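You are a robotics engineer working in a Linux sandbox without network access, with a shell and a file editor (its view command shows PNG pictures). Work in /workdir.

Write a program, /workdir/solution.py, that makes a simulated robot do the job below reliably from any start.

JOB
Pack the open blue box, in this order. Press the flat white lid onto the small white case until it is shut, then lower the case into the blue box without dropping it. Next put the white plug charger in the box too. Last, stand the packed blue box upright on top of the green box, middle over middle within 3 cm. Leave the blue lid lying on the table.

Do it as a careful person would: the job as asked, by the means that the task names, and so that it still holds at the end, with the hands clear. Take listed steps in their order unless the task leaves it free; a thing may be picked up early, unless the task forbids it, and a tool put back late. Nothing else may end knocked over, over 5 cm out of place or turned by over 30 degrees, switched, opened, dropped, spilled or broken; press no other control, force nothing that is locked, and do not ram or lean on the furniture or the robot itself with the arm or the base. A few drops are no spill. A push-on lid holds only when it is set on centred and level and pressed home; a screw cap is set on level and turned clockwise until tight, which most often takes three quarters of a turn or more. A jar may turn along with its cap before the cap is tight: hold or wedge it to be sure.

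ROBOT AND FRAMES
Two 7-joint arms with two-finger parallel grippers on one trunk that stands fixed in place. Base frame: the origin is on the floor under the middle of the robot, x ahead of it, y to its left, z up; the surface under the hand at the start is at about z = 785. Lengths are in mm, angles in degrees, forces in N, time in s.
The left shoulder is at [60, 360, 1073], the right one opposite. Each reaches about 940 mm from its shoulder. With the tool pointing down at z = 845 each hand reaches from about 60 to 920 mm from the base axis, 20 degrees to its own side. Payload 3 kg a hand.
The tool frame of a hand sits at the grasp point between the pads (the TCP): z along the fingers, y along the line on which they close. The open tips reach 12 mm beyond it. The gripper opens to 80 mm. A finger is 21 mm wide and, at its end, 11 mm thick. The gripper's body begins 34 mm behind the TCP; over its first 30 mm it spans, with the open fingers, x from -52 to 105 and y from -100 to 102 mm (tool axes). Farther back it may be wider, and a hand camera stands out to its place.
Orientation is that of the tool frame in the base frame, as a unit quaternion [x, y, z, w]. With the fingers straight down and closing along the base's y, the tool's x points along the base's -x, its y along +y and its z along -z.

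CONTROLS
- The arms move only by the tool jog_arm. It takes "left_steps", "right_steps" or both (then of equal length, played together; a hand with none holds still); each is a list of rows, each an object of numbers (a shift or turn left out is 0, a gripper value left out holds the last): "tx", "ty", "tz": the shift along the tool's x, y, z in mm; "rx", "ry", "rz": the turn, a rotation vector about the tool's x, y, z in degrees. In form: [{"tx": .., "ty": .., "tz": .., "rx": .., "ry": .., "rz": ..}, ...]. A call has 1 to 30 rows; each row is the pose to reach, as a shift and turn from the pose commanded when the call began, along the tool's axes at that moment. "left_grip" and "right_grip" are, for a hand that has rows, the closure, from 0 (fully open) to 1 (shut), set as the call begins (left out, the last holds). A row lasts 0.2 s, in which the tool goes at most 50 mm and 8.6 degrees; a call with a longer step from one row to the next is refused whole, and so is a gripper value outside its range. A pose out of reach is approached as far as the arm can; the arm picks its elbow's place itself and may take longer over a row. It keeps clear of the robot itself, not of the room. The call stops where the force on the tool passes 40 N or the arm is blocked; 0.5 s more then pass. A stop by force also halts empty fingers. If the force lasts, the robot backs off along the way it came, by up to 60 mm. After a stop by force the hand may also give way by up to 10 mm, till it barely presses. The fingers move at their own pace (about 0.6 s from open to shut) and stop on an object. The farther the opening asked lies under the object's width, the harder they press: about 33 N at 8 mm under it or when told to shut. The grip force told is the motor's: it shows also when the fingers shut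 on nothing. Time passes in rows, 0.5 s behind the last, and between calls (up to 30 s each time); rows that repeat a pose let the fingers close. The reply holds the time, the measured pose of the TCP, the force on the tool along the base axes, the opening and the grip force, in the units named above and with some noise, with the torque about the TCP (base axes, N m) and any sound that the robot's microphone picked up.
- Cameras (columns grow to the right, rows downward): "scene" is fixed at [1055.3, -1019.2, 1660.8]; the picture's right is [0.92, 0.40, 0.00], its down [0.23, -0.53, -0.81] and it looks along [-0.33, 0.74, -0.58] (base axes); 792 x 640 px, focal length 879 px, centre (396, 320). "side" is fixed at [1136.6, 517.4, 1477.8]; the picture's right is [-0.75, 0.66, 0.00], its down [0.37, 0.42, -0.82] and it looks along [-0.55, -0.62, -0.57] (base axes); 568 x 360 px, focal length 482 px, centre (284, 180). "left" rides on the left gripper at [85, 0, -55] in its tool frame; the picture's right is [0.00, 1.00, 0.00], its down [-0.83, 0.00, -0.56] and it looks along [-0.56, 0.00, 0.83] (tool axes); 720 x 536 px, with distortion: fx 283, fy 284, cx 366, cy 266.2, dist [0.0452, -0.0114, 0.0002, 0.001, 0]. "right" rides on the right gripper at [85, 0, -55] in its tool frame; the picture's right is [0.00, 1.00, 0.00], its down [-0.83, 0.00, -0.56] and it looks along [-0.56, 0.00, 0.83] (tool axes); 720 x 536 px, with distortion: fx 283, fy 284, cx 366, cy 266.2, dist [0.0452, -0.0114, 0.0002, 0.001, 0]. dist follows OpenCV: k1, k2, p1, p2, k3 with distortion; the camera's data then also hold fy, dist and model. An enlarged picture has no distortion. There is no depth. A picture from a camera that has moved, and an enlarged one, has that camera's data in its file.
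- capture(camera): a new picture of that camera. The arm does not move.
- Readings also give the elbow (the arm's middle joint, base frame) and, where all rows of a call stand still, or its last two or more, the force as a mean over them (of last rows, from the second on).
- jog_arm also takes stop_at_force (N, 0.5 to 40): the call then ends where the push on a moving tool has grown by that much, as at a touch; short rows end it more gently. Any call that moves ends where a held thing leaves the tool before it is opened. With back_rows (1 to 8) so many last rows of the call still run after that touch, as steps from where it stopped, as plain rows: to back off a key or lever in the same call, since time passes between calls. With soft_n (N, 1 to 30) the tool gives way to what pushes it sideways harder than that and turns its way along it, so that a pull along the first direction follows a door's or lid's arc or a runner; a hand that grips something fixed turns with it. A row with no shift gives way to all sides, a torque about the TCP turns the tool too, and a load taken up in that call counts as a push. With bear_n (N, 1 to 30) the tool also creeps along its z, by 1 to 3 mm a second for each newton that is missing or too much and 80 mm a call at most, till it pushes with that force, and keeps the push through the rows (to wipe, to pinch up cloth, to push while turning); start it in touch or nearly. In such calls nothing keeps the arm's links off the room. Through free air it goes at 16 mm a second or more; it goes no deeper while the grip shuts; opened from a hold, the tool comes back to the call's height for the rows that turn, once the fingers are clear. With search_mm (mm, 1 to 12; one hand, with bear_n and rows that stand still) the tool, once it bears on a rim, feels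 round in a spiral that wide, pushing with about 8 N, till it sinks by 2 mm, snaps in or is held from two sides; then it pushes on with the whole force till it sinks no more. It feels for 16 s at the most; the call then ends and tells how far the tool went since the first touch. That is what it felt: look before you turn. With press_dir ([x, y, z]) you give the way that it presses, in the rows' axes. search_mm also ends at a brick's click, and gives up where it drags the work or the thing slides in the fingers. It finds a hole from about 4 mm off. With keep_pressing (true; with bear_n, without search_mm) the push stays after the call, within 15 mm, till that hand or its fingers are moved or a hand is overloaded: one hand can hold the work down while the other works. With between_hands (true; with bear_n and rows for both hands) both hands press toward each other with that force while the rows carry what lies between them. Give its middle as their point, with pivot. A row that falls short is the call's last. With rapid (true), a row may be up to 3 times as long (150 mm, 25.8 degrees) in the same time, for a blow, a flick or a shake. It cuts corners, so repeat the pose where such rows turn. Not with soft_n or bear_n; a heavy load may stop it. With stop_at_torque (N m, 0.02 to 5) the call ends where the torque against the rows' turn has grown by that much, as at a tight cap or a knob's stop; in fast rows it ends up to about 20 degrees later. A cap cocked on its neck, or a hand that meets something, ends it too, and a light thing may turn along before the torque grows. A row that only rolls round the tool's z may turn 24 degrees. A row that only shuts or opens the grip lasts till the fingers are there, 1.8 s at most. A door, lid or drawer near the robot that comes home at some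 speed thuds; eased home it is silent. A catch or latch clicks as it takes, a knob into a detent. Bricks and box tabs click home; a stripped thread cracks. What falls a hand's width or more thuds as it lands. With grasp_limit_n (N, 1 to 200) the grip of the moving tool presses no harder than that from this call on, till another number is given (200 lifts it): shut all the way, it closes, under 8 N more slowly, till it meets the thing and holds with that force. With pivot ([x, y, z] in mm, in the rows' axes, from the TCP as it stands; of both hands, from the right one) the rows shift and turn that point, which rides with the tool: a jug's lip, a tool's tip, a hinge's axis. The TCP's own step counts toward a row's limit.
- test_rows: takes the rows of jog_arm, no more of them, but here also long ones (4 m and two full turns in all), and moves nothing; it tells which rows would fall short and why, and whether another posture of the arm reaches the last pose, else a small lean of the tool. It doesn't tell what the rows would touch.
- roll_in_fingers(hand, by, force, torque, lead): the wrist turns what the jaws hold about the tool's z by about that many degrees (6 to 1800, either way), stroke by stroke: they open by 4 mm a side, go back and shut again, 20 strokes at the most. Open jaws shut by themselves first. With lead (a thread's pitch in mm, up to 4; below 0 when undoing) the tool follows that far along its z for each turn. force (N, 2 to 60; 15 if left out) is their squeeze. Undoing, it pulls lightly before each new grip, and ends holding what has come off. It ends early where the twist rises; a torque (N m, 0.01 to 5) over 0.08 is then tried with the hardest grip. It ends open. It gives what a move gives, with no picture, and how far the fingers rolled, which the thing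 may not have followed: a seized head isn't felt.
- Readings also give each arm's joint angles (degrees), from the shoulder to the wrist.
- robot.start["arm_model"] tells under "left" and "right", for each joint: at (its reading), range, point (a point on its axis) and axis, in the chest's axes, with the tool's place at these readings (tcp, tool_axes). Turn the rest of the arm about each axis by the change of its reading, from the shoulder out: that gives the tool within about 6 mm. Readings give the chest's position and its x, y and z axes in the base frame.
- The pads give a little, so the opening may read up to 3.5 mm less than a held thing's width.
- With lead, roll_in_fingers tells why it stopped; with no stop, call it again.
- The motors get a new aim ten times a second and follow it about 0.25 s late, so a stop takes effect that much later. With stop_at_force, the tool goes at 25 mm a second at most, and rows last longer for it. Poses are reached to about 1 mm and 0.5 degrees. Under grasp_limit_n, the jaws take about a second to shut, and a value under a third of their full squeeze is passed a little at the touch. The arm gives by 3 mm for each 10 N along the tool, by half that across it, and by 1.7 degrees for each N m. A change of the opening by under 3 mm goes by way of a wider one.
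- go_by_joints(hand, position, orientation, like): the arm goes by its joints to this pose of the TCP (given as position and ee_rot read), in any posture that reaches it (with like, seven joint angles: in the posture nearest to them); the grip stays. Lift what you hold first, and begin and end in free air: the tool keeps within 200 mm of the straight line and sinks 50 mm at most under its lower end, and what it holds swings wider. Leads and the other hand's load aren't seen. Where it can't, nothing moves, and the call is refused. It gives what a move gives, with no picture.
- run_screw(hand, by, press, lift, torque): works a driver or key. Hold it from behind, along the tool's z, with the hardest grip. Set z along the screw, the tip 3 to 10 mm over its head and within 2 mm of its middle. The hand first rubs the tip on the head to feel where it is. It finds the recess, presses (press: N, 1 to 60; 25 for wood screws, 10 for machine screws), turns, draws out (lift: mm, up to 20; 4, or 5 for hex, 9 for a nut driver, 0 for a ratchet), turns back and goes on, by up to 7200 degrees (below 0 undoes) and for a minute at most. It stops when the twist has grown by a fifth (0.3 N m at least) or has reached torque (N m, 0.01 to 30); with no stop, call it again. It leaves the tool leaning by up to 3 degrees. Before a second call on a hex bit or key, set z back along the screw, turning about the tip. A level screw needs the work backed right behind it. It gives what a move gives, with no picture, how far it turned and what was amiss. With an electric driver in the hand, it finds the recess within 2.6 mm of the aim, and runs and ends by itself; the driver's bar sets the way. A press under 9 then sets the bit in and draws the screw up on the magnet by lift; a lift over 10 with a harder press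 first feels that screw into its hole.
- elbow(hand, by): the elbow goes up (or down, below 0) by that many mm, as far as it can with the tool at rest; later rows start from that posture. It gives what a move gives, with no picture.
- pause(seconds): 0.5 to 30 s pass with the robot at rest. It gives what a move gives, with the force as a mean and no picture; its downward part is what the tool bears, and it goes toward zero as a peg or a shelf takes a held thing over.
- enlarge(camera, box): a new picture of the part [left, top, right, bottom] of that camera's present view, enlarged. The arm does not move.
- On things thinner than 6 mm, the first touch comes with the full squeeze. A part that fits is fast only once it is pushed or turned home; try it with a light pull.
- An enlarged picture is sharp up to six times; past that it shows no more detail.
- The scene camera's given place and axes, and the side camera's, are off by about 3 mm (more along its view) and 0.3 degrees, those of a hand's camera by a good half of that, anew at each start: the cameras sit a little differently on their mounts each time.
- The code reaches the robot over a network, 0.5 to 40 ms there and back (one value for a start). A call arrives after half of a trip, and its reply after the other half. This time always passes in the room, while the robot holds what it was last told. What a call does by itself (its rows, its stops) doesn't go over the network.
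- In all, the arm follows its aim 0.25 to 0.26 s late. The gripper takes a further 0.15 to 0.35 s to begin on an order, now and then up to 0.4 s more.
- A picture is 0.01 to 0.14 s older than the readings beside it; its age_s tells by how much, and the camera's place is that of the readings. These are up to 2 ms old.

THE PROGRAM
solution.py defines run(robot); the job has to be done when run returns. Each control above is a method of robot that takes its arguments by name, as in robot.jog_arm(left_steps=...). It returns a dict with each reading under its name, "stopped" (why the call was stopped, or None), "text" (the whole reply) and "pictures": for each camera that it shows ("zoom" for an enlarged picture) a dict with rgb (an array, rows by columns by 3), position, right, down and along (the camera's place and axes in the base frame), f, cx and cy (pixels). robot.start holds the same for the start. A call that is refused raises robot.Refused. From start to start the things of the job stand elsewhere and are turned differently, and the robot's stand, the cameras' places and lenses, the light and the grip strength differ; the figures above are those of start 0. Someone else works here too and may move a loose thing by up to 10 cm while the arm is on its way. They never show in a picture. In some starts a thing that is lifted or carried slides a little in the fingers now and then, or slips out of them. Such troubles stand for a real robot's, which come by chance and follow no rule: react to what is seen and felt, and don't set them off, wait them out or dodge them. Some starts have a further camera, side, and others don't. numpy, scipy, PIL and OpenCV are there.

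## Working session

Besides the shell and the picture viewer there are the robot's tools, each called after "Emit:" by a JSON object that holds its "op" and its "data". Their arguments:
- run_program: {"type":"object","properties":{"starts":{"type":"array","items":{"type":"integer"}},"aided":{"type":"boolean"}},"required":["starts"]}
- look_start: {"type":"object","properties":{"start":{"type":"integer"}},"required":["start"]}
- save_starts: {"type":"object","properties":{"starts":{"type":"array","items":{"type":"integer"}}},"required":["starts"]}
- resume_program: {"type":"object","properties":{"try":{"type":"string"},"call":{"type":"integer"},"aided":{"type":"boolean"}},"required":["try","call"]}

Start 0 reads:
time: 0.0
left_position: [569.7, 214.5, 1149.6]
left_ee_rot: [0.0, 1.0, 0.0, 0.0]
left_contact_force: [0.0, 0.3, -0.5]
left_torque: [0.01, 0.0, 0.01]
left_opening: 79.9
left_gripper_force: 0.1
left_joint angles: [9.8, -5.6, 5.9, 113.4, 0.6, 72.2, 15.5]
left_elbow: [110.9, 343.5, 1394.7]
right_position: [552.4, -375.6, 1117.4]
right_ee_rot: [0.0, 1.0, 0.0, 0.0]
right_contact_force: [0.2, -0.5, -0.4]
right_torque: [0.06, -0.03, 0.0]
right_opening: 80.0
right_gripper_force: 0.0
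right_joint angles: [-1.7, -11.3, -0.1, 124.4, 0.0, 66.9, -1.8]
right_elbow: [80.1, -362.8, 1398.4]
chest position: [0.1, -0.1, 1073.0]
chest axes: [[1.0, 0.0004, 0.0], [-0.0004, 1.0, 0.0], [0.0, 0.0, 1.0]]
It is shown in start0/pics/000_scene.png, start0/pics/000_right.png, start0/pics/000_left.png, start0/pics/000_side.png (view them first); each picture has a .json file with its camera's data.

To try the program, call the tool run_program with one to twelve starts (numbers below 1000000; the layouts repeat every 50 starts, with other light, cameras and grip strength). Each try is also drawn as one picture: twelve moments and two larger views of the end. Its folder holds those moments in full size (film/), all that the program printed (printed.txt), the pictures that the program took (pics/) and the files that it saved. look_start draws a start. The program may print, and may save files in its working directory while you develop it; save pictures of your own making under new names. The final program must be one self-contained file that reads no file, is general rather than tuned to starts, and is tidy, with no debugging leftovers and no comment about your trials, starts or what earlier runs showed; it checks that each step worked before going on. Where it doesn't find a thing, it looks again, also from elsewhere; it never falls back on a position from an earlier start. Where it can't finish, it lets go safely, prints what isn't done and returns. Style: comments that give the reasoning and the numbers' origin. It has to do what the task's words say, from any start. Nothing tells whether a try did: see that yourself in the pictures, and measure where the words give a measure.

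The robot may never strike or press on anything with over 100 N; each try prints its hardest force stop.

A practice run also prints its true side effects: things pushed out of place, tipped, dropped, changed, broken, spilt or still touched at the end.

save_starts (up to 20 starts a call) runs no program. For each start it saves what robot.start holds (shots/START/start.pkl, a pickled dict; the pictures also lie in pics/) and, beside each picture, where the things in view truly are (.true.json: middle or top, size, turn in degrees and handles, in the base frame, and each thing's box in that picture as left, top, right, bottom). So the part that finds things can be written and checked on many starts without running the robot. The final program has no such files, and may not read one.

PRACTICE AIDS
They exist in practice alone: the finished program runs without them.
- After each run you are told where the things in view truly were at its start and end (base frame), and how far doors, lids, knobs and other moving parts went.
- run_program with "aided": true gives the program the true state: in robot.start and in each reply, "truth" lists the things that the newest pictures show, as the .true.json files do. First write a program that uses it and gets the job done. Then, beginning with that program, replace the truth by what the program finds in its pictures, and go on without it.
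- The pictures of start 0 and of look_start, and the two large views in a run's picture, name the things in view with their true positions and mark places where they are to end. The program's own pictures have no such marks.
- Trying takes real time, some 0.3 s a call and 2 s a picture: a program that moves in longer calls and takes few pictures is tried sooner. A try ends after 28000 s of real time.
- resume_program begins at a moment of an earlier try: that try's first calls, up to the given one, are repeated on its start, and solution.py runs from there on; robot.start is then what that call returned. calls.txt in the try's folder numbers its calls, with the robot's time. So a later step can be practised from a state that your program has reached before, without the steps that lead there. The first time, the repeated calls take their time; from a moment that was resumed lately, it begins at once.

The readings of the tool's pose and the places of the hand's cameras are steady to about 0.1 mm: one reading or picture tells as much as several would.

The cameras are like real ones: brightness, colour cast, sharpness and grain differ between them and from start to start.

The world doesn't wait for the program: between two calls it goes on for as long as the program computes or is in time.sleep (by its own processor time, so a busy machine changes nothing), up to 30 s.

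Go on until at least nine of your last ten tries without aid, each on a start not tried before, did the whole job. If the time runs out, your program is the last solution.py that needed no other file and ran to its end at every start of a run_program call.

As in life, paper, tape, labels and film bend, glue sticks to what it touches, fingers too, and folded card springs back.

```bash
cd /workdir; ls -laR . | head -50; cat start0/pics/*.json; nproc; free -g; python3 -V; pip list 2>/dev/null
```

```text
.:
total 16
drwxr-xr-x  4 agent agent 4096 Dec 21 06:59 .
drwxr-xr-x 22 root  root  4096 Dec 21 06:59 ..
drwxr-xr-x  2 agent agent 4096 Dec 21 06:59 pics
drwxr-xr-x  3 agent agent 4096 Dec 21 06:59 start0

./pics:
total 8
drwxr-xr-x 2 agent agent 4096 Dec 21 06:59 .
drwxr-xr-x 4 agent agent 4096 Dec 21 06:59 ..

./start0:
total 12
drwxr-xr-x 3 agent agent 4096 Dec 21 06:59 .
drwxr-xr-x 4 agent agent 4096 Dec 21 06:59 ..
drwxr-xr-x 2 agent agent 4096 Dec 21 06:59 pics

./start0/pics:
total 1936
drwxr-xr-x 2 agent agent   4096 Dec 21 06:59 .
drwxr-xr-x 3 agent agent   4096 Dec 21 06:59 ..
-rw-r--r-- 1 agent agent    268 Jan  1  1970 000_left.json
-rw-r--r-- 1 agent agent 421162 Jan  1  1970 000_left.png
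-rw-r--r-- 1 agent agent    272 Jan  1  1970 000_right.json
-rw-r--r-- 1 agent agent 409707 Jan  1  1970 000_right.png
-rw-r--r-- 1 agent agent    194 Jan  1  1970 000_scene.json
-rw-r--r-- 1 agent agent 770007 Jan  1  1970 000_scene.png
-rw-r--r-- 1 agent agent    196 Jan  1  1970 000_side.json
-rw-r--r-- 1 agent agent 348888 Jan  1  1970 000_side.png
{"position": [483.8, 214.1, 1204.5], "right": [-0.0028, 1.0, -0.001], "down": [0.8278, 0.0029, 0.561], "along": [0.561, 0.0007, -0.8278], "f": 283.0, "cx": 366.0, "cy": 266.2, "fy": 284.0, "dist": [0.0452, -0.0114, 0.0002, 0.001, 0], "model": "radial", "age_s": 0.039}{"position": [466.3, -375.6, 1172.0], "right": [-0.0032, 1.0, -0.0012], "down": [0.8276, 0.0034, 0.5612], "along": [0.5612, 0.0007, -0.8276], "f": 283.0, "cx": 366.0, "cy": 266.2, "fy": 284.0, "dist": [0.0452, -0.0114, 0.0002, 0.001, 0], "model": "radial", "age_s": 0.031}{"position": [1055.3, -1019.2, 1660.8], "right": [0.915, 0.4035, 0.0], "down": [0.235, -0.5329, -0.8129], "along": [-0.328, 0.7438, -0.5824], "f": 879.2, "cx": 396.0, "cy": 320.0, "age_s": 0.04}{"position": [1136.6, 517.4, 1477.8], "right": [-0.7499, 0.6616, 0.0], "down": [0.3747, 0.4247, -0.8242], "along": [-0.5452, -0.618, -0.5664], "f": 482.1, "cx": 284.0, "cy": 180.0, "age_s": 0.043}2
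               total        used        free      shared  buff/cache   available
Mem:               3           0           3           0           0           3
Swap:              0           0           0
Python 3.13.15
```

View /workdir/start0/pics/000_scene.png

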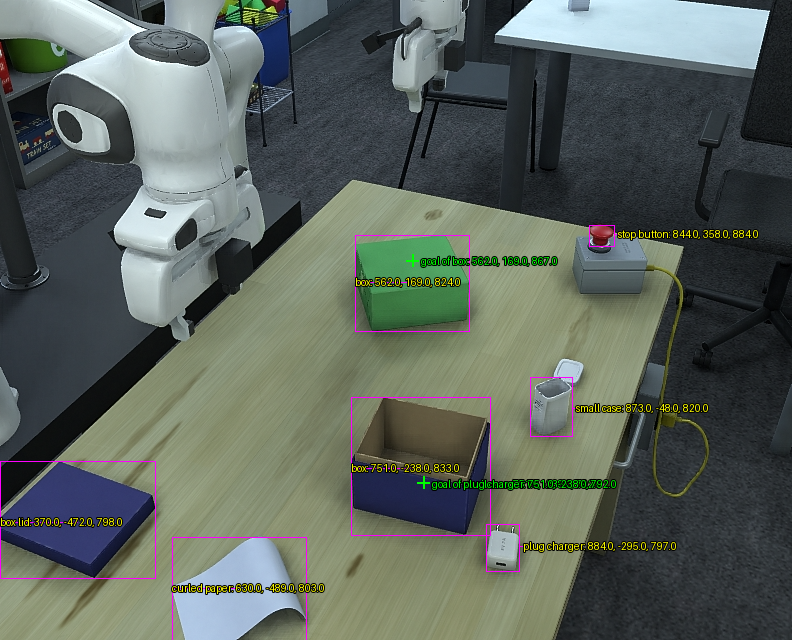

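View /workdir/start0/pics/000_right.png

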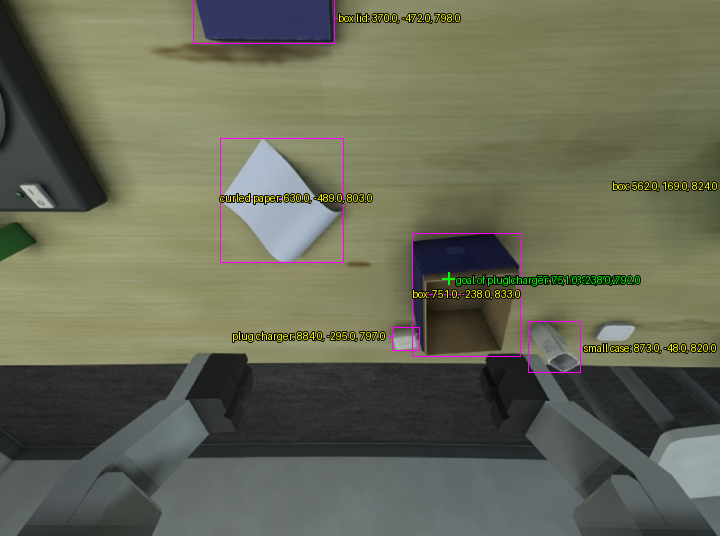

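View /workdir/start0/pics/000_left.png

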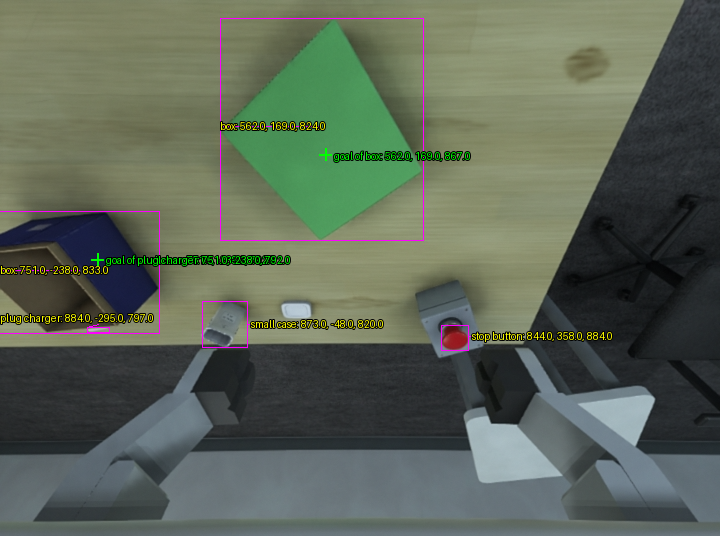

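View /workdir/start0/pics/000_side.png

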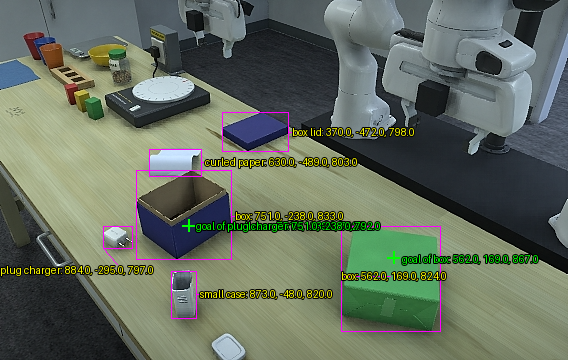

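Emit:
{"op": "save_starts", "data": {"starts": [0,1,2,3,4,5,6,7,8,9,10,11,12,13,14,15,16,17,18,19]}}

```text
shots/0: start.pkl, pics/000_scene.true.json, pics/000_right.true.json, pics/000_left.true.json, pics/000_side.true.json
shots/1: start.pkl, pics/000_scene.true.json, pics/000_right.true.json, pics/000_left.true.json, pics/000_side.true.json
shots/2: start.pkl, pics/000_scene.true.json, pics/000_right.true.json, pics/000_left.true.json, pics/000_side.true.json
shots/3: start.pkl, pics/000_scene.true.json, pics/000_right.true.json, pics/000_left.true.json, pics/000_side.true.json
shots/4: start.pkl, pics/000_scene.true.json, pics/000_right.true.json, pics/000_left.true.json, pics/000_side.true.json
shots/5: start.pkl, pics/000_scene.true.json, pics/000_right.true.json, pics/000_left.true.json, pics/000_side.true.json
shots/6: start.pkl, pics/000_scene.true.json, pics/000_right.true.json, pics/000_left.true.json, pics/000_side.true.json
shots/7: start.pkl, pics/000_scene.true.json, pics/000_right.true.json, pics/000_left.true.json, pics/000_side.true.json
shots/8: start.pkl, pics/000_scene.true.json, pics/000_right.true.json, pics/000_left.true.json, pics/000_side.true.json
shots/9: start.pkl, pics/000_scene.true.json, pics/000_right.true.json, pics/000_left.true.json, pics/000_side.true.json
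shots/10: start.pkl, pics/000_scene.true.json, pics/000_right.true.json, pics/000_left.true.json, pics/000_side.true.json
shots/11: start.pkl, pics/000_scene.true.json, pics/000_right.true.json, pics/000_left.true.json, pics/000_side.true.json
shots/12: start.pkl, pics/000_scene.true.json, pics/000_right.true.json, pics/000_left.true.json, pics/000_side.true.json
shots/13: start.pkl, pics/000_scene.true.json, pics/000_right.true.json, pics/000_left.true.json, pics/000_side.true.json
shots/14: start.pkl, pics/000_scene.true.json, pics/000_right.true.json, pics/000_left.true.json, pics/000_side.true.json
shots/15: start.pkl, pics/000_scene.true.json, pics/000_right.true.json, pics/000_left.true.json, pics/000_side.true.json
shots/16: start.pkl, pics/000_scene.true.json, pics/000_right.true.json, pics/000_left.true.json, pics/000_side.true.json
shots/17: start.pkl, pics/000_scene.true.json, pics/000_right.true.json, pics/000_left.true.json, pics/000_side.true.json
shots/18: start.pkl, pics/000_scene.true.json, pics/000_right.true.json, pics/000_left.true.json, pics/000_side.true.json
shots/19: start.pkl, pics/000_scene.true.json, pics/000_right.true.json, pics/000_left.true.json, pics/000_side.true.json
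```

```bash
cd /workdir; ls -R shots | head -40; cat shots/0/pics/*scene.true.json; python3 -c "
import numpy, scipy, cv2, PIL; print(numpy.__version__, scipy.__version__, cv2.__version__, PIL.__version__)"; python3 -c "import matplotlib"
```

```text
shots:
0
1
10
11
12
13
14
15
16
17
18
19
2
3
4
5
6
7
8
9

shots/0:
pics
start.pkl

shots/0/pics:
000_left.json
000_left.png
000_left.true.json
000_right.json
000_right.png
000_right.true.json
000_scene.json
000_scene.png
000_scene.true.json
000_side.json
000_side.png
000_side.true.json

{"time_s": 0.0, "things": [{"name": "small case", "centre": [873.0, -48.0, 820.0], "size": [48.0, 34.0, 71.0], "yaw": -126.0, "tilt": 0, "foot_top_z": [785.0, 856.0], "box": [530, 377, 572, 436]}, {"name": "box", "centre": [751.0, -238.0, 833.0], "size": [122.0, 152.0, 97.0], "yaw": 97.0, "tilt": 0, "foot_top_z": [785.0, 882.0], "box": [351, 397, 490, 535]}, {"name": "plug charger", "centre": [884.0, -295.0, 797.0], "size": [62.0, 36.0, 24.0], "yaw": 103.0, "tilt": 0, "foot_top_z": [785.0, 809.0], "box": [486, 524, 519, 571]}, {"name": "box", "centre": [562.0, 169.0, 824.0], "size": [165.0, 160.0, 79.0], "yaw": -145.0, "tilt": 0, "foot_top_z": [785.0, 864.0], "box": [355, 235, 469, 331]}, {"name": "curled paper", "centre": [630.0, -489.0, 803.0], "corners": [[538.0, -506.0, 785.0], [618.0, -581.0, 785.0], [710.0, -483.0, 785.0], [630.0, -409.0, 785.0]], "top_z": 825.0, "box": [172, 537, 306, 640]}, {"name": "box lid", "centre": [370.0, -472.0, 798.0], "size": [122.0, 152.0, 26.0], "yaw": 90.0, "tilt": 0, "foot_top_z": [785.0, 811.0], "box": [0, 461, 155, 578]}, {"name": "stop button", "centre": [844.0, 358.0, 884.0], "handles": [[844.0, 358.0, 890.0]], "moves": "slides", "axis": [0.0, 0.0, -1.0], "now": 0.0, "shut_open": [0.0, 6.0], "box":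 [589, 225, 614, 246]}]}2.3.5 1.16.1 4.12.0 12.3.0Traceback (most recent call last):
  File "<string>", line 1, in <module>
    import matplotlib
ModuleNotFoundError: No module named 'matplotlib'
```

Emit:
{"op": "save_starts", "data": {"starts": [20,21,22,23,24,25,26,27,28,29,30,31,32,33,34,35,36,37,38,39]}}

```text
shots/20: start.pkl, pics/000_scene.true.json, pics/000_right.true.json, pics/000_left.true.json, pics/000_side.true.json
shots/21: start.pkl, pics/000_scene.true.json, pics/000_right.true.json, pics/000_left.true.json, pics/000_side.true.json
shots/22: start.pkl, pics/000_scene.true.json, pics/000_right.true.json, pics/000_left.true.json, pics/000_side.true.json
shots/23: start.pkl, pics/000_scene.true.json, pics/000_right.true.json, pics/000_left.true.json, pics/000_side.true.json
shots/24: start.pkl, pics/000_scene.true.json, pics/000_right.true.json, pics/000_left.true.json, pics/000_side.true.json
shots/25: start.pkl, pics/000_scene.true.json, pics/000_right.true.json, pics/000_left.true.json, pics/000_side.true.json
shots/26: start.pkl, pics/000_scene.true.json, pics/000_right.true.json, pics/000_left.true.json, pics/000_side.true.json
shots/27: start.pkl, pics/000_scene.true.json, pics/000_right.true.json, pics/000_left.true.json, pics/000_side.true.json
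shots/28: start.pkl, pics/000_scene.true.json, pics/000_right.true.json, pics/000_left.true.json, pics/000_side.true.json
shots/29: start.pkl, pics/000_scene.true.json, pics/000_right.true.json, pics/000_left.true.json, pics/000_side.true.json
shots/30: start.pkl, pics/000_scene.true.json, pics/000_right.true.json, pics/000_left.true.json, pics/000_side.true.json
shots/31: start.pkl, pics/000_scene.true.json, pics/000_right.true.json, pics/000_left.true.json, pics/000_side.true.json
shots/32: start.pkl, pics/000_scene.true.json, pics/000_right.true.json, pics/000_left.true.json, pics/000_side.true.json
shots/33: start.pkl, pics/000_scene.true.json, pics/000_right.true.json, pics/000_left.true.json, pics/000_side.true.json
shots/34: start.pkl, pics/000_scene.true.json, pics/000_right.true.json, pics/000_left.true.json, pics/000_side.true.json
shots/35: start.pkl, pics/000_scene.true.json, pics/000_right.true.json, pics/000_left.true.json, pics/000_side.true.json
shots/36: start.pkl, pics/000_scene.true.json, pics/000_right.true.json, pics/000_left.true.json, pics/000_side.true.json
shots/37: start.pkl, pics/000_scene.true.json, pics/000_right.true.json, pics/000_left.true.json, pics/000_side.true.json
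shots/38: start.pkl, pics/000_scene.true.json, pics/000_right.true.json, pics/000_left.true.json, pics/000_side.true.json
shots/39: start.pkl, pics/000_scene.true.json, pics/000_right.true.json, pics/000_left.true.json, pics/000_side.true.json
```

```bash
cd /workdir; cat > info.py <<'E'
import pickle,json,glob,os,numpy as np
for s in range(40):
    if not os.path.exists(f'shots/{s}'): continue
    st=pickle.load(open(f'shots/{s}/start.pkl','rb'))
    if s==0:
        for k,v in st.items():
            if k=='pictures':
                for c,p in v.items(): print(c,{a:(b if a!='rgb' else b.shape) for a,b in p.items()})
            else: print(k,v)
    th={}
    for f in glob.glob(f'shots/{s}/pics/*.true.json'):
        for t in json.load(open(f))['things']:
            th[(t['name'],tuple(t['centre']))]=t
    print('---',s,list(st['pictures']),st['left_position'],st['right_position'],st['chest position'] if 'chest position' in st else '', st['pictures']['scene']['position'],st['pictures']['scene']['rgb'].shape)
    for k,t in th.items():
        print('   ',t['name'],t['centre'],t.get('size'),t.get('yaw'),t.get('foot_top_z'))
E
python3 info.py | head -150
```

```text
stopped None
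text time: 0.0
left_position: [569.7, 214.5, 1149.6]
left_ee_rot: [0.0, 1.0, 0.0, 0.0]
left_contact_force: [0.0, 0.3, -0.5]
left_torque: [0.01, 0.0, 0.01]
left_opening: 79.9
left_gripper_force: 0.1
left_joint angles: [9.8, -5.6, 5.9, 113.4, 0.6, 72.2, 15.5]
left_elbow: [110.9, 343.5, 1394.7]
right_position: [552.4, -375.6, 1117.4]
right_ee_rot: [0.0, 1.0, 0.0, 0.0]
right_contact_force: [0.2, -0.5, -0.4]
right_torque: [0.06, -0.03, 0.0]
right_opening: 80.0
right_gripper_force: 0.0
right_joint angles: [-1.7, -11.3, -0.1, 124.4, 0.0, 66.9, -1.8]
right_elbow: [80.1, -362.8, 1398.4]
chest position: [0.1, -0.1, 1073.0]
chest axes: [[1.0, 0.0004, 0.0], [-0.0004, 1.0, 0.0], [0.0, 0.0, 1.0]]
time 0.0
left_position [569.7, 214.5, 1149.6]
left_ee_rot [0.0, 1.0, 0.0, 0.0]
left_contact_force [0.0, 0.3, -0.5]
left_torque [0.01, 0.0, 0.01]
left_opening 79.9
left_gripper_force 0.1
left_joint angles [9.8, -5.6, 5.9, 113.4, 0.6, 72.2, 15.5]
left_elbow [110.9, 343.5, 1394.7]
right_position [552.4, -375.6, 1117.4]
right_ee_rot [0.0, 1.0, 0.0, 0.0]
right_contact_force [0.2, -0.5, -0.4]
right_torque [0.06, -0.03, 0.0]
right_opening 80.0
right_gripper_force 0.0
right_joint angles [-1.7, -11.3, -0.1, 124.4, 0.0, 66.9, -1.8]
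right_elbow [80.1, -362.8, 1398.4]
chest position [0.1, -0.1, 1073.0]
chest axes [[1.0, 0.0004, 0.0], [-0.0004, 1.0, 0.0], [0.0, 0.0, 1.0]]
scene {'position': array([ 1055.3, -1019.2,  1660.8]), 'right': array([0.915 , 0.4035, 0.    ]), 'down': array([ 0.235 , -0.5329, -0.8129]), 'along': array([-0.328 ,  0.7438, -0.5824]), 'f': 879.2, 'cx': 396.0, 'cy': 320.0, 'age_s': 0.04, 'rgb': (640, 792, 3)}
right {'position': array([ 466.3, -375.6, 1172. ]), 'right': array([-0.0032,  1.    , -0.0012]), 'down': array([0.8276, 0.0034, 0.5612]), 'along': array([ 5.612e-01,  7.000e-04, -8.276e-01]), 'f': 283.0, 'cx': 366.0, 'cy': 266.2, 'fy': 284.0, 'dist': array([ 0.0452, -0.0114,  0.0002,  0.001 ,  0.    ]), 'model': 'radial', 'age_s': 0.031, 'rgb': (536, 720, 3)}
left {'position': array([ 483.8,  214.1, 1204.5]), 'right': array([-0.0028,  1.    , -0.001 ]), 'down': array([0.8278, 0.0029, 0.561 ]), 'along': array([ 5.610e-01,  7.000e-04, -8.278e-01]), 'f': 283.0, 'cx': 366.0, 'cy': 266.2, 'fy': 284.0, 'dist': array([ 0.0452, -0.0114,  0.0002,  0.001 ,  0.    ]), 'model': 'radial', 'age_s': 0.039, 'rgb': (536, 720, 3)}
side {'position': array([1136.6,  517.4, 1477.8]), 'right': array([-0.7499,  0.6616,  0.    ]), 'down': array([ 0.3747,  0.4247, -0.8242]), 'along': array([-0.5452, -0.618 , -0.5664]), 'f': 482.1, 'cx': 284.0, 'cy': 180.0, 'age_s': 0.043, 'rgb': (360, 568, 3)}
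arm_model {'left': {'at': [9.76, -5.6, 5.94, 113.38, 0.61, 72.19, 15.51], 'range': [[-164.0, 164.0], [-99.0, 99.0], [-164.0, 164.0], [6.0, 174.0], [-164.0, 164.0], [-33.0, 179.0], [-209.0, 119.0]], 'point': [[60.0, 360.0, 0.0], [60.0, 360.0, 0.0], [29.6, 365.2, 314.5], [108.7, 343.0, 322.5], [485.1, 237.8, 283.6], [485.1, 237.8, 283.6], [569.9, 214.3, 176.6]], 'axis': [[0.0, 0.0, -1.0], [0.1696, 0.9855, 0.0], [0.0961, -0.0165, -0.9952], [0.2701, 0.9628, 0.0101], [-0.9175, 0.2542, 0.3059], [0.267, 0.9637, 0.0], [0.0, 0.0, 1.0]], 'slides': [False, False, False, False, False, False, False], 'tcp': [569.9, 214.2, 76.6], 'tool_axes': [[-1.0, -0.0004, 0.0], [-0.0004, 1.0, 0.0], [0.0, 0.0, -1.0]]}, 'right': {'at': [-1.7, -11.32, -0.12, 124.4, -0.03, 66.92, -1.83], 'range': [[-164.0, 164.0], [-99.0, 99.0], [-164.0, 164.0], [6.0, 174.0], [-164.0, 164.0], [-33.0, 179.0], [-209.0, 119.0]], 'point': [[60.0, -360.0, 0.0], [60.0, -360.0, 0.0], [-2.0, -358.2, 309.9], [78.8, -360.7, 326.0], [464.3, -372.9, 251.4], [464.3, -372.9, 251.4], [552.2, -375.7, 144.4]], 'axis': [[0.0, 0.0, 1.0], [0.0296, 0.9996, 0.0], [-0.1962, 0.0058, 0.9805], [0.0317, 0.9995, 0.0004], [0.9195, -0.029, -0.392], [0.0315, 0.9995, -0.0001], [0.0, -0.0001, -1.0]], 'slides': [False, False, False, False, False, False, False], 'tcp': [552.2, -375.7, 44.4], 'tool_axes': [[-1.0, -0.0004, 0.0], [-0.0004, 1.0, -0.0001], [0.0, -0.0001, -1.0]]}}
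--- 0 ['scene', 'right', 'left', 'side'] [569.7, 214.5, 1149.6] [552.4, -375.6, 1117.4] [0.1, -0.1, 1073.0] [ 1055.3 -1019.2  1660.8] (640, 792, 3)
    small case [873.0, -48.0, 820.0] [48.0, 34.0, 71.0] -126.0 [785.0, 856.0]
    box [751.0, -238.0, 833.0] [122.0, 152.0, 97.0] 97.0 [785.0, 882.0]
    plug charger [884.0, -295.0, 797.0] [62.0, 36.0, 24.0] 103.0 [785.0, 809.0]
    box [562.0, 169.0, 824.0] [165.0, 160.0, 79.0] -145.0 [785.0, 864.0]
    curled paper [630.0, -489.0, 803.0] None None None
    box lid [370.0, -472.0, 798.0] [122.0, 152.0, 26.0] 90.0 [785.0, 811.0]
    stop button [844.0, 358.0, 884.0] None None None
--- 1 ['scene', 'right', 'left', 'side'] [485.0, -14.4, 1183.4] [451.1, -492.8, 1152.1] [-0.0, -0.2, 1072.9] [1165.5 -261.  1679.5] (640, 792, 3)
    small case [901.0, -190.0, 820.0] [48.0, 34.0, 71.0] -3.0 [785.0, 856.0]
    box [678.0, -323.0, 833.0] [122.0, 152.0, 97.0] -48.0 [785.0, 882.0]
    plug charger [887.0, -435.0, 797.0] [62.0, 36.0, 24.0] 77.0 [785.0, 809.0]
    box [435.0, -282.0, 824.0] [165.0, 160.0, 79.0] -125.0 [785.0, 864.0]
    curled paper [580.0, -539.0, 803.0] None None None
    box lid [320.0, -570.0, 798.0] [122.0, 152.0, 26.0] 90.0 [785.0, 811.0]
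--- 2 ['scene', 'right', 'left', 'side'] [333.4, 40.5, 1181.9] [534.1, -339.3, 1143.2] [0.1, -0.1, 1073.0] [ -91.1 -680.3 1451.8] (640, 792, 3)
    small case [682.0, 26.0, 820.0] [48.0, 34.0, 71.0] -119.0 [785.0, 856.0]
    box [795.0, -392.0, 833.0] [122.0, 152.0, 97.0] 88.0 [785.0, 882.0]
    plug charger [675.0, -96.0, 797.0] [62.0, 36.0, 24.0] -107.0 [785.0, 809.0]
    box [419.0, -183.0, 824.0] [165.0, 160.0, 79.0] 5.0 [785.0, 864.0]
    curled paper [580.0, -489.0, 803.0] None None None
    box lid [320.0, -533.0, 798.0] [122.0, 152.0, 26.0] 90.0 [785.0, 811.0]
--- 3 ['scene', 'right', 'left', 'side'] [633.5, 262.5, 1199.6] [512.1, -260.5, 1117.5] [-0.0, 0.1, 1072.8] [1107.4 -664.  1505.1] (640, 792, 3)
    small case [824.0, 215.0, 820.0] [48.0, 34.0, 71.0] -16.0 [785.0, 856.0]
    box [889.0, -290.0, 833.0] [122.0, 152.0, 97.0] 8.0 [785.0, 882.0]
    plug charger [766.0, 73.0, 797.0] [62.0, 36.0, 24.0] -82.0 [785.0, 809.0]
    box [586.0, 131.0, 824.0] [165.0, 160.0, 79.0] -75.0 [785.0, 864.0]
    box lid [370.0, -442.0, 798.0] [122.0, 152.0, 26.0] 90.0 [785.0, 811.0]
    stop button [844.0, 358.0, 884.0] None None None
    curled paper [630.0, -489.0, 803.0] None None None
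--- 4 ['scene', 'right', 'left', 'side'] [620.6, 288.0, 1174.5] [598.3, -238.1, 1196.2] [0.2, -0.1, 1073.0] [1161.7  -93.7 1481.3] (640, 792, 3)
    small case [743.0, 255.0, 820.0] [48.0, 34.0, 71.0] -44.0 [785.0, 856.0]
    box [619.0, -153.0, 833.0] [122.0, 152.0, 97.0] 26.0 [785.0, 882.0]
    plug charger [593.0, -15.0, 797.0] [62.0, 36.0, 24.0] -13.0 [785.0, 809.0]
    box [442.0, 180.0, 824.0] [165.0, 160.0, 79.0] 161.0 [785.0, 864.0]
    stop button [794.0, 358.0, 884.0] None None None
    stop button box [827.0, 373.0, 827.0] [138.0, 84.0, 84.0] 24.0 [785.0, 869.0]
--- 5 ['scene', 'right', 'left', 'side'] [648.9, 200.5, 1193.6] [606.0, -270.9, 1176.4] [0.0, -0.1, 1073.2] [1132.   197.5 1618.2] (640, 792, 3)
    small case [769.0, 67.0, 820.0] [48.0, 34.0, 71.0] 102.0 [785.0, 856.0]
    box [622.0, -178.0, 833.0] [122.0, 152.0, 97.0] 143.0 [785.0, 882.0]
    plug charger [803.0, -91.0, 797.0] [62.0, 36.0, 24.0] 172.0 [785.0, 809.0]
    box [430.0, 69.0, 824.0] [165.0, 160.0, 79.0] 124.0 [785.0, 864.0]
    stop button [794.0, 358.0, 884.0] None None None
    curled paper [580.0, -489.0, 803.0] None None None
    stop button box [827.0, 372.0, 827.0] [138.0, 84.0, 84.0] 24.0 [785.0, 869.0]
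    box lid [367.0, -350.0, 798.0] [122.0, 152.0, 26.0] 90.0 [785.0, 811.0]
--- 6 ['scene', 'right', 'left', 'side'] [676.3, 164.7, 1139.6] [559.3, -418.8, 1169.3] [-0.1, 0.1, 1073.1] [1013.6 -680.9 1458.7] (640, 792, 3)
    small case [809.0, -190.0, 820.0] [48.0, 34.0, 71.0] -102.0 [785.0, 856.0]
    box [534.0, -309.0, 833.0] [122.0, 152.0, 97.0] 100.0 [785.0, 882.0]
    plug charger [728.0, 103.0, 797.0] [62.0, 36.0, 24.0] 105.0 [785.0, 809.0]
    box [445.0, 44.0, 824.0] [165.0, 160.0, 79.0] 99.0 [785.0, 864.0]
    stop button [794.0, 358.0, 884.0] None None None
    curled paper [580.0, -489.0, 803.0] None None None
    small case lid [820.0, 121.0, 790.0] [58.0, 41.0, 10.0] 90.0 [785.0, 794.0]
    stop button box [827.0, 372.0, 827.0] [138.0, 84.0, 84.0] 24.0 [785.0, 869.0]
    box lid [320.0, -429.0, 798.0] [122.0, 152.0, 26.0] 90.0 [785.0, 811.0]
--- 7 ['scene', 'right', 'left', 'side'] [592.4, 290.0, 1189.9] [587.3, -339.0, 1118.0] [0.2, -0.0, 1072.9] [1202.8  -30.4 1634.9] (640, 792, 3)
    small case [683.0, 120.0, 820.0] [48.0, 34.0, 71.0] -120.0 [785.0, 856.0]
    box [511.0, -215.0, 833.0] [122.0, 152.0, 97.0] 43.0 [785.0, 882.0]
    plug charger [746.0, -299.0, 797.0] [62.0, 36.0, 24.0] -93.0 [785.0, 809.0]
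    box [425.0, 329.0, 824.0] [165.0, 160.0, 79.0] -8.0 [785.0, 864.0]
    curled paper [580.0, -439.0, 803.0] None None None
    stop button [794.0, 408.0, 884.0] None None None
    box lid [320.0, -385.0, 798.0] [122.0, 152.0, 26.0] 90.0 [785.0, 811.0]
    stop button box [827.0, 423.0, 827.0] [138.0, 84.0, 84.0] 24.0 [785.0, 869.0]
--- 8 ['scene', 'right', 'left', 'side'] [517.9, 358.0, 1174.6] [546.4, -174.6, 1194.7] [-0.1, 0.1, 1072.8] [ 962.   580.4 1659.6] (640, 792, 3)
    small case [884.0, 187.0, 820.0] [48.0, 34.0, 71.0] 17.0 [785.0, 856.0]
    box [600.0, -173.0, 833.0] [122.0, 152.0, 97.0] 166.0 [785.0, 882.0]
    plug charger [746.0, 128.0, 797.0] [62.0, 36.0, 24.0] -70.0 [785.0, 809.0]
    box [495.0, 374.0, 824.0] [165.0, 160.0, 79.0] -115.0 [785.0, 864.0]
    stop button [794.0, 358.0, 884.0] None None None
--- 9 ['scene', 'right', 'left', 'side'] [653.3, 169.6, 1097.5] [453.1, -350.4, 1109.9] [0.0, -0.1, 1072.9] [1257.9 -131.8 1577.2] (640, 792, 3)
    small case [636.0, -41.0, 820.0] [48.0, 34.0, 71.0] -54.0 [785.0, 856.0]
    box [663.0, -355.0, 833.0] [122.0, 152.0, 97.0] 123.0 [785.0, 882.0]
    plug charger [864.0, -159.0, 797.0] [62.0, 36.0, 24.0] -64.0 [785.0, 809.0]
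    box [536.0, 106.0, 824.0] [165.0, 160.0, 79.0] 168.0 [785.0, 864.0]
    stop button [794.0, 308.0, 884.0] None None None
    box lid [378.0, -400.0, 798.0] [122.0, 152.0, 26.0] 90.0 [785.0, 811.0]
    stop button box [827.0, 322.0, 827.0] [138.0, 84.0, 84.0] 24.0 [785.0, 869.0]
    small case lid [878.0, 150.0, 790.0] [58.0, 41.0, 10.0] 90.0 [785.0, 794.0]
    curled paper [580.0, -539.0, 803.0] None None None
--- 10 ['scene', 'right', 'left', 'side'] [512.2, 156.7, 1178.1] [495.7, -265.0, 1157.3] [0.1, -0.2, 1073.1] [1267.5  157.1 1567.4] (640, 792, 3)
    small case [630.0, 253.0, 820.0] [48.0, 34.0, 71.0] -101.0 [785.0, 856.0]
    box [800.0, -295.0, 833.0] [122.0, 152.0, 97.0] 76.0 [785.0, 882.0]
    plug charger [690.0, 114.0, 797.0] [62.0, 36.0, 24.0] 177.0 [785.0, 809.0]
    box [392.0, -10.0, 824.0] [165.0, 160.0, 79.0] 147.0 [785.0, 864.0]
    box lid [320.0, -397.0, 798.0] [122.0, 152.0, 26.0] 90.0 [785.0, 811.0]
    curled paper [580.0, -489.0, 803.0] None None None
--- 11 ['scene', 'right', 'left', 'side'] [573.0, 348.1, 1163.0] [532.0, -129.8, 1124.1] [0.2, -0.0, 1073.0] [1006.3 -242.5 1649.5] (640, 792, 3)
    small case [726.0, 344.0, 820.0] [48.0, 34.0, 71.0] 65.0 [785.0, 856.0]
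    box [599.0, -161.0, 833.0] [122.0, 152.0, 97.0] 115.0 [785.0, 882.0]
    plug charger [745.0, 31.0, 797.0] [62.0, 36.0, 24.0] -111.0 [785.0, 809.0]
    box [480.0, 156.0, 824.0] [165.0, 160.0, 79.0] -78.0 [785.0, 864.0]
    stop button [844.0, 358.0, 884.0] None None None
    box lid [370.0, -311.0, 798.0] [122.0, 152.0, 26.0] 90.0 [785.0, 811.0]
    stop button box [877.0, 373.0, 827.0] [138.0, 84.0, 84.0] 24.0 [785.0, 869.0]
--- 12 ['scene', 'right', 'left', 'side'] [629.0, 155.6, 1117.6] [525.0, -235.5, 1160.3] [-0.1, 0.0, 1073.0] [1158.  -327.8 1516.5] (640, 792, 3)
    small case [686.0, 67.0, 820.0] [48.0, 34.0, 71.0] -105.0 [785.0, 856.0]
    box [754.0, -216.0, 833.0] [122.0, 152.0, 97.0] -81.0 [785.0, 882.0]
    plug charger [738.0, -72.0, 797.0] [62.0, 36.0, 24.0] 171.0 [785.0, 809.0]
    box [481.0, -61.0, 824.0] [165.0, 160.0, 79.0] -14.0 [785.0, 864.0]
    small case lid [820.0, 172.0, 790.0] [58.0, 41.0, 10.0] 90.0 [785.0, 794.0]
    stop button [794.0, 408.0, 884.0] None None None
    curled paper [580.0, -439.0, 803.0] None None None
    box lid [320.0, -378.0, 798.0] [122.0, 152.0, 26.0] 90.0 [785.0, 811.0]
    stop button box [827.0, 423.0, 827.0] [138.0, 84.0, 84.0] 24.0 [785.0, 869.0]Traceback (most recent call last):
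  File "/workdir/info.py", line 16, in <module>
    print('   ',t['name'],t['centre'],t.get('size'),t.get('yaw'),t.get('foot_top_z'))
    ~~~~~^^^^^^^^^^^^^^^^^^^^^^^^^^^^^^^^^^^^^^^^^^^^^^^^^^^^^^^^^^^^^^^^^^^^^^^^^^^^
BrokenPipeError: [Errno 32] Broken pipe
```

```bash
cd /workdir; cat > mont.py <<'E'
import pickle,sys,cv2,numpy as np
def mont(ims,cols,w,h):
    rows=(len(ims)+cols-1)//cols
    M=np.zeros((rows*h,cols*w,3),np.uint8)
    for i,(n,im) in enumerate(ims):
        t=cv2.resize(im,(w,h),interpolation=cv2.INTER_AREA)
        cv2.putText(t,str(n),(3,16),0,0.6,(255,255,0),2)
        M[i//cols*h:(i//cols+1)*h,i%cols*w:(i%cols+1)*w]=t
    return M
if __name__=='__main__':
    a,b=int(sys.argv[1]),int(sys.argv[2])
    ims=[(s,pickle.load(open(f'shots/{s}/start.pkl','rb'))['pictures'][sys.argv[3]]['rgb']) for s in range(a,b)]
    cv2.imwrite(f'/tmp/m_{a}.png',mont(ims,4,495,400)[...,::-1])
E
python3 mont.py 0 12 scene; python3 mont.py 12 24 scene; python3 mont.py 24 40 scene
cat > info2.py <<'E'
import pickle,json,glob,os,numpy as np
A={}
for s in range(40):
    st=pickle.load(open(f'shots/{s}/start.pkl','rb'))
    th={}
    for f in glob.glob(f'shots/{s}/pics/*.true.json'):
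        for t in json.load(open(f))['things']:
            n=t['name']
            if n=='box': n='blue' if t['size'][0]<130 else 'green'
            th[n]=t
    print(s,len(st['pictures']),' '.join(f"{n[-5:]}:{int(th[n]['centre'][0])},{int(th[n]['centre'][1])},{int(th[n]['yaw'])}" if n in th else n+':-' for n in ['small case','small case lid','plug charger','blue','green']))
    for n,t in th.items(): A.setdefault(n,[]).append(t['centre']+t.get('size',[0,0,0]))
for n,v in A.items(): print(n,len(v),np.min(v,0),np.max(v,0))
E
python3 info2.py
```

```text
0 4  case:873,-48,-126 small case lid:- arger:884,-295,103 blue:751,-238,97 green:562,169,-145
1 4  case:901,-190,-3 small case lid:- arger:887,-435,77 blue:678,-323,-48 green:435,-282,-125
2 4  case:682,26,-119 small case lid:- arger:675,-96,-107 blue:795,-392,88 green:419,-183,5
3 4  case:824,215,-16 small case lid:- arger:766,73,-82 blue:889,-290,8 green:586,131,-75
4 4  case:743,255,-44 small case lid:- arger:593,-15,-13 blue:619,-153,26 green:442,180,161
5 4  case:769,67,102 small case lid:- arger:803,-91,172 blue:622,-178,143 green:430,69,124
6 4  case:809,-190,-102 e lid:820,121,90 arger:728,103,105 blue:534,-309,100 green:445,44,99
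7 4  case:683,120,-120 small case lid:- arger:746,-299,-93 blue:511,-215,43 green:425,329,-8
8 4  case:884,187,17 small case lid:- arger:746,128,-70 blue:600,-173,166 green:495,374,-115
9 4  case:636,-41,-54 e lid:878,150,90 arger:864,-159,-64 blue:663,-355,123 green:536,106,168
10 4  case:630,253,-101 small case lid:- arger:690,114,177 blue:800,-295,76 green:392,-10,147
11 4  case:726,344,65 small case lid:- arger:745,31,-111 blue:599,-161,115 green:480,156,-78
12 4  case:686,67,-105 e lid:820,172,90 arger:738,-72,171 blue:754,-216,-81 green:481,-61,-14
13 4  case:683,-108,97 e lid:820,84,90 arger:715,-11,-130 blue:541,-175,-32 green:465,228,82
14 4  case:900,-8,98 small case lid:- arger:782,-345,-83 blue:716,-94,66 green:410,122,-125
15 4  case:818,-71,22 small case lid:- arger:841,-314,-6 blue:593,-245,-116 green:315,-162,29
16 4  case:772,-134,-26 e lid:820,187,90 arger:848,-64,-177 blue:561,-330,-138 green:278,113,-174
17 4  case:592,17,69 small case lid:- arger:877,-228,-130 blue:650,-307,-132 green:388,119,131
18 4  case:795,227,-180 small case lid:- arger:823,-174,-119 blue:573,-169,37 green:495,329,82
19 4  case:716,110,-151 e lid:430,-97,-90 arger:377,-26,-169 blue:564,206,25 green:757,-223,-3
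20 4  case:802,-280,-26 small case lid:- arger:873,-167,21 blue:659,-324,-94 green:393,-150,56
21 4  case:697,-55,176 small case lid:- arger:861,-159,29 blue:600,-189,-120 green:314,-66,-173
22 4  case:774,181,-67 small case lid:- arger:803,-223,154 blue:467,-219,131 green:387,29,116
23 4  case:667,302,-133 e lid:820,292,90 arger:813,119,-58 blue:640,-108,-60 green:500,301,179
24 4  case:703,104,0 e lid:820,136,90 arger:764,-77,-164 blue:793,-333,31 green:581,-121,-157
25 4  case:400,-167,-36 e lid:442,-300,-90 arger:594,-193,-160 blue:632,154,172 green:779,-467,-62
26 4  case:666,242,120 small case lid:- arger:727,-136,65 blue:398,-228,114 green:296,126,-123
27 4  case:747,-123,22 e lid:860,150,90 arger:695,-19,-74 blue:740,-340,-153 green:568,148,-137
28 4  case:810,-144,52 e lid:820,157,90 arger:739,-10,16 blue:746,-320,166 green:339,-17,-57
29 4  case:844,-256,-110 small case lid:- arger:726,-56,168 blue:726,-341,-164 green:524,128,-156
30 4  case:772,-326,-34 e lid:820,7,90 arger:788,-230,7 blue:537,-353,-55 green:426,139,74
31 4  case:841,-110,-104 e lid:820,96,90 arger:750,-100,3 blue:595,-182,33 green:351,-13,-95
32 4  case:600,-42,-58 e lid:820,40,90 arger:849,-366,-65 blue:782,-149,107 green:521,123,-65
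33 4  case:681,259,155 small case lid:- arger:795,-148,158 blue:598,-238,152 green:496,260,69
34 4  case:867,105,-26 small case lid:- arger:796,17,56 blue:659,-202,-84 green:525,231,73
35 4  case:686,32,-172 e lid:820,148,90 arger:832,50,-158 blue:796,-294,-141 green:370,-30,-116
36 4  case:854,-150,121 e lid:820,109,90 arger:876,-233,-171 blue:570,-151,-84 green:334,27,-46
37 4  case:879,152,3 e lid:820,239,90 arger:810,-136,-39 blue:599,-270,-127 green:473,2,58
38 4  case:663,55,47 e lid:820,62,90 arger:730,-152,160 blue:682,-277,2 green:514,107,-12
39 4  case:827,91,-39 small case lid:- arger:745,-21,-42 blue:743,-172,34 green:422,78,-141
small case 40 [ 400. -326.  820.   48.   34.   71.] [901. 344. 820.  48.  34.  71.]
blue 40 [ 398. -392.  833.  122.  152.   97.] [889. 206. 833. 122. 152.  97.]
plug charger 40 [ 377. -435.  797.   62.   36.   24.] [887. 128. 797.  62.  36.  24.]
green 40 [ 278. -467.  824.  165.  160.   79.] [779. 374. 824. 165. 160.  79.]
curled paper 34 [ 580. -539.  803.    0.    0.    0.] [720. 389. 803.   0.   0.   0.]
box lid 33 [ 280. -570.  798.  122.  152.   26.] [942. 250. 798. 122. 152.  26.]
stop button 35 [ 456. -458.  884.    0.    0.    0.] [844. 408. 884.   0.   0.   0.]
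stop button box 22 [ 423. -472.  827.  138.   84.   84.] [877. 423. 827. 138.  84.  84.]
small case lid 18 [ 430. -300.  790.   58.   41.   10.] [878. 292. 790.  58.  41.  10.]
```

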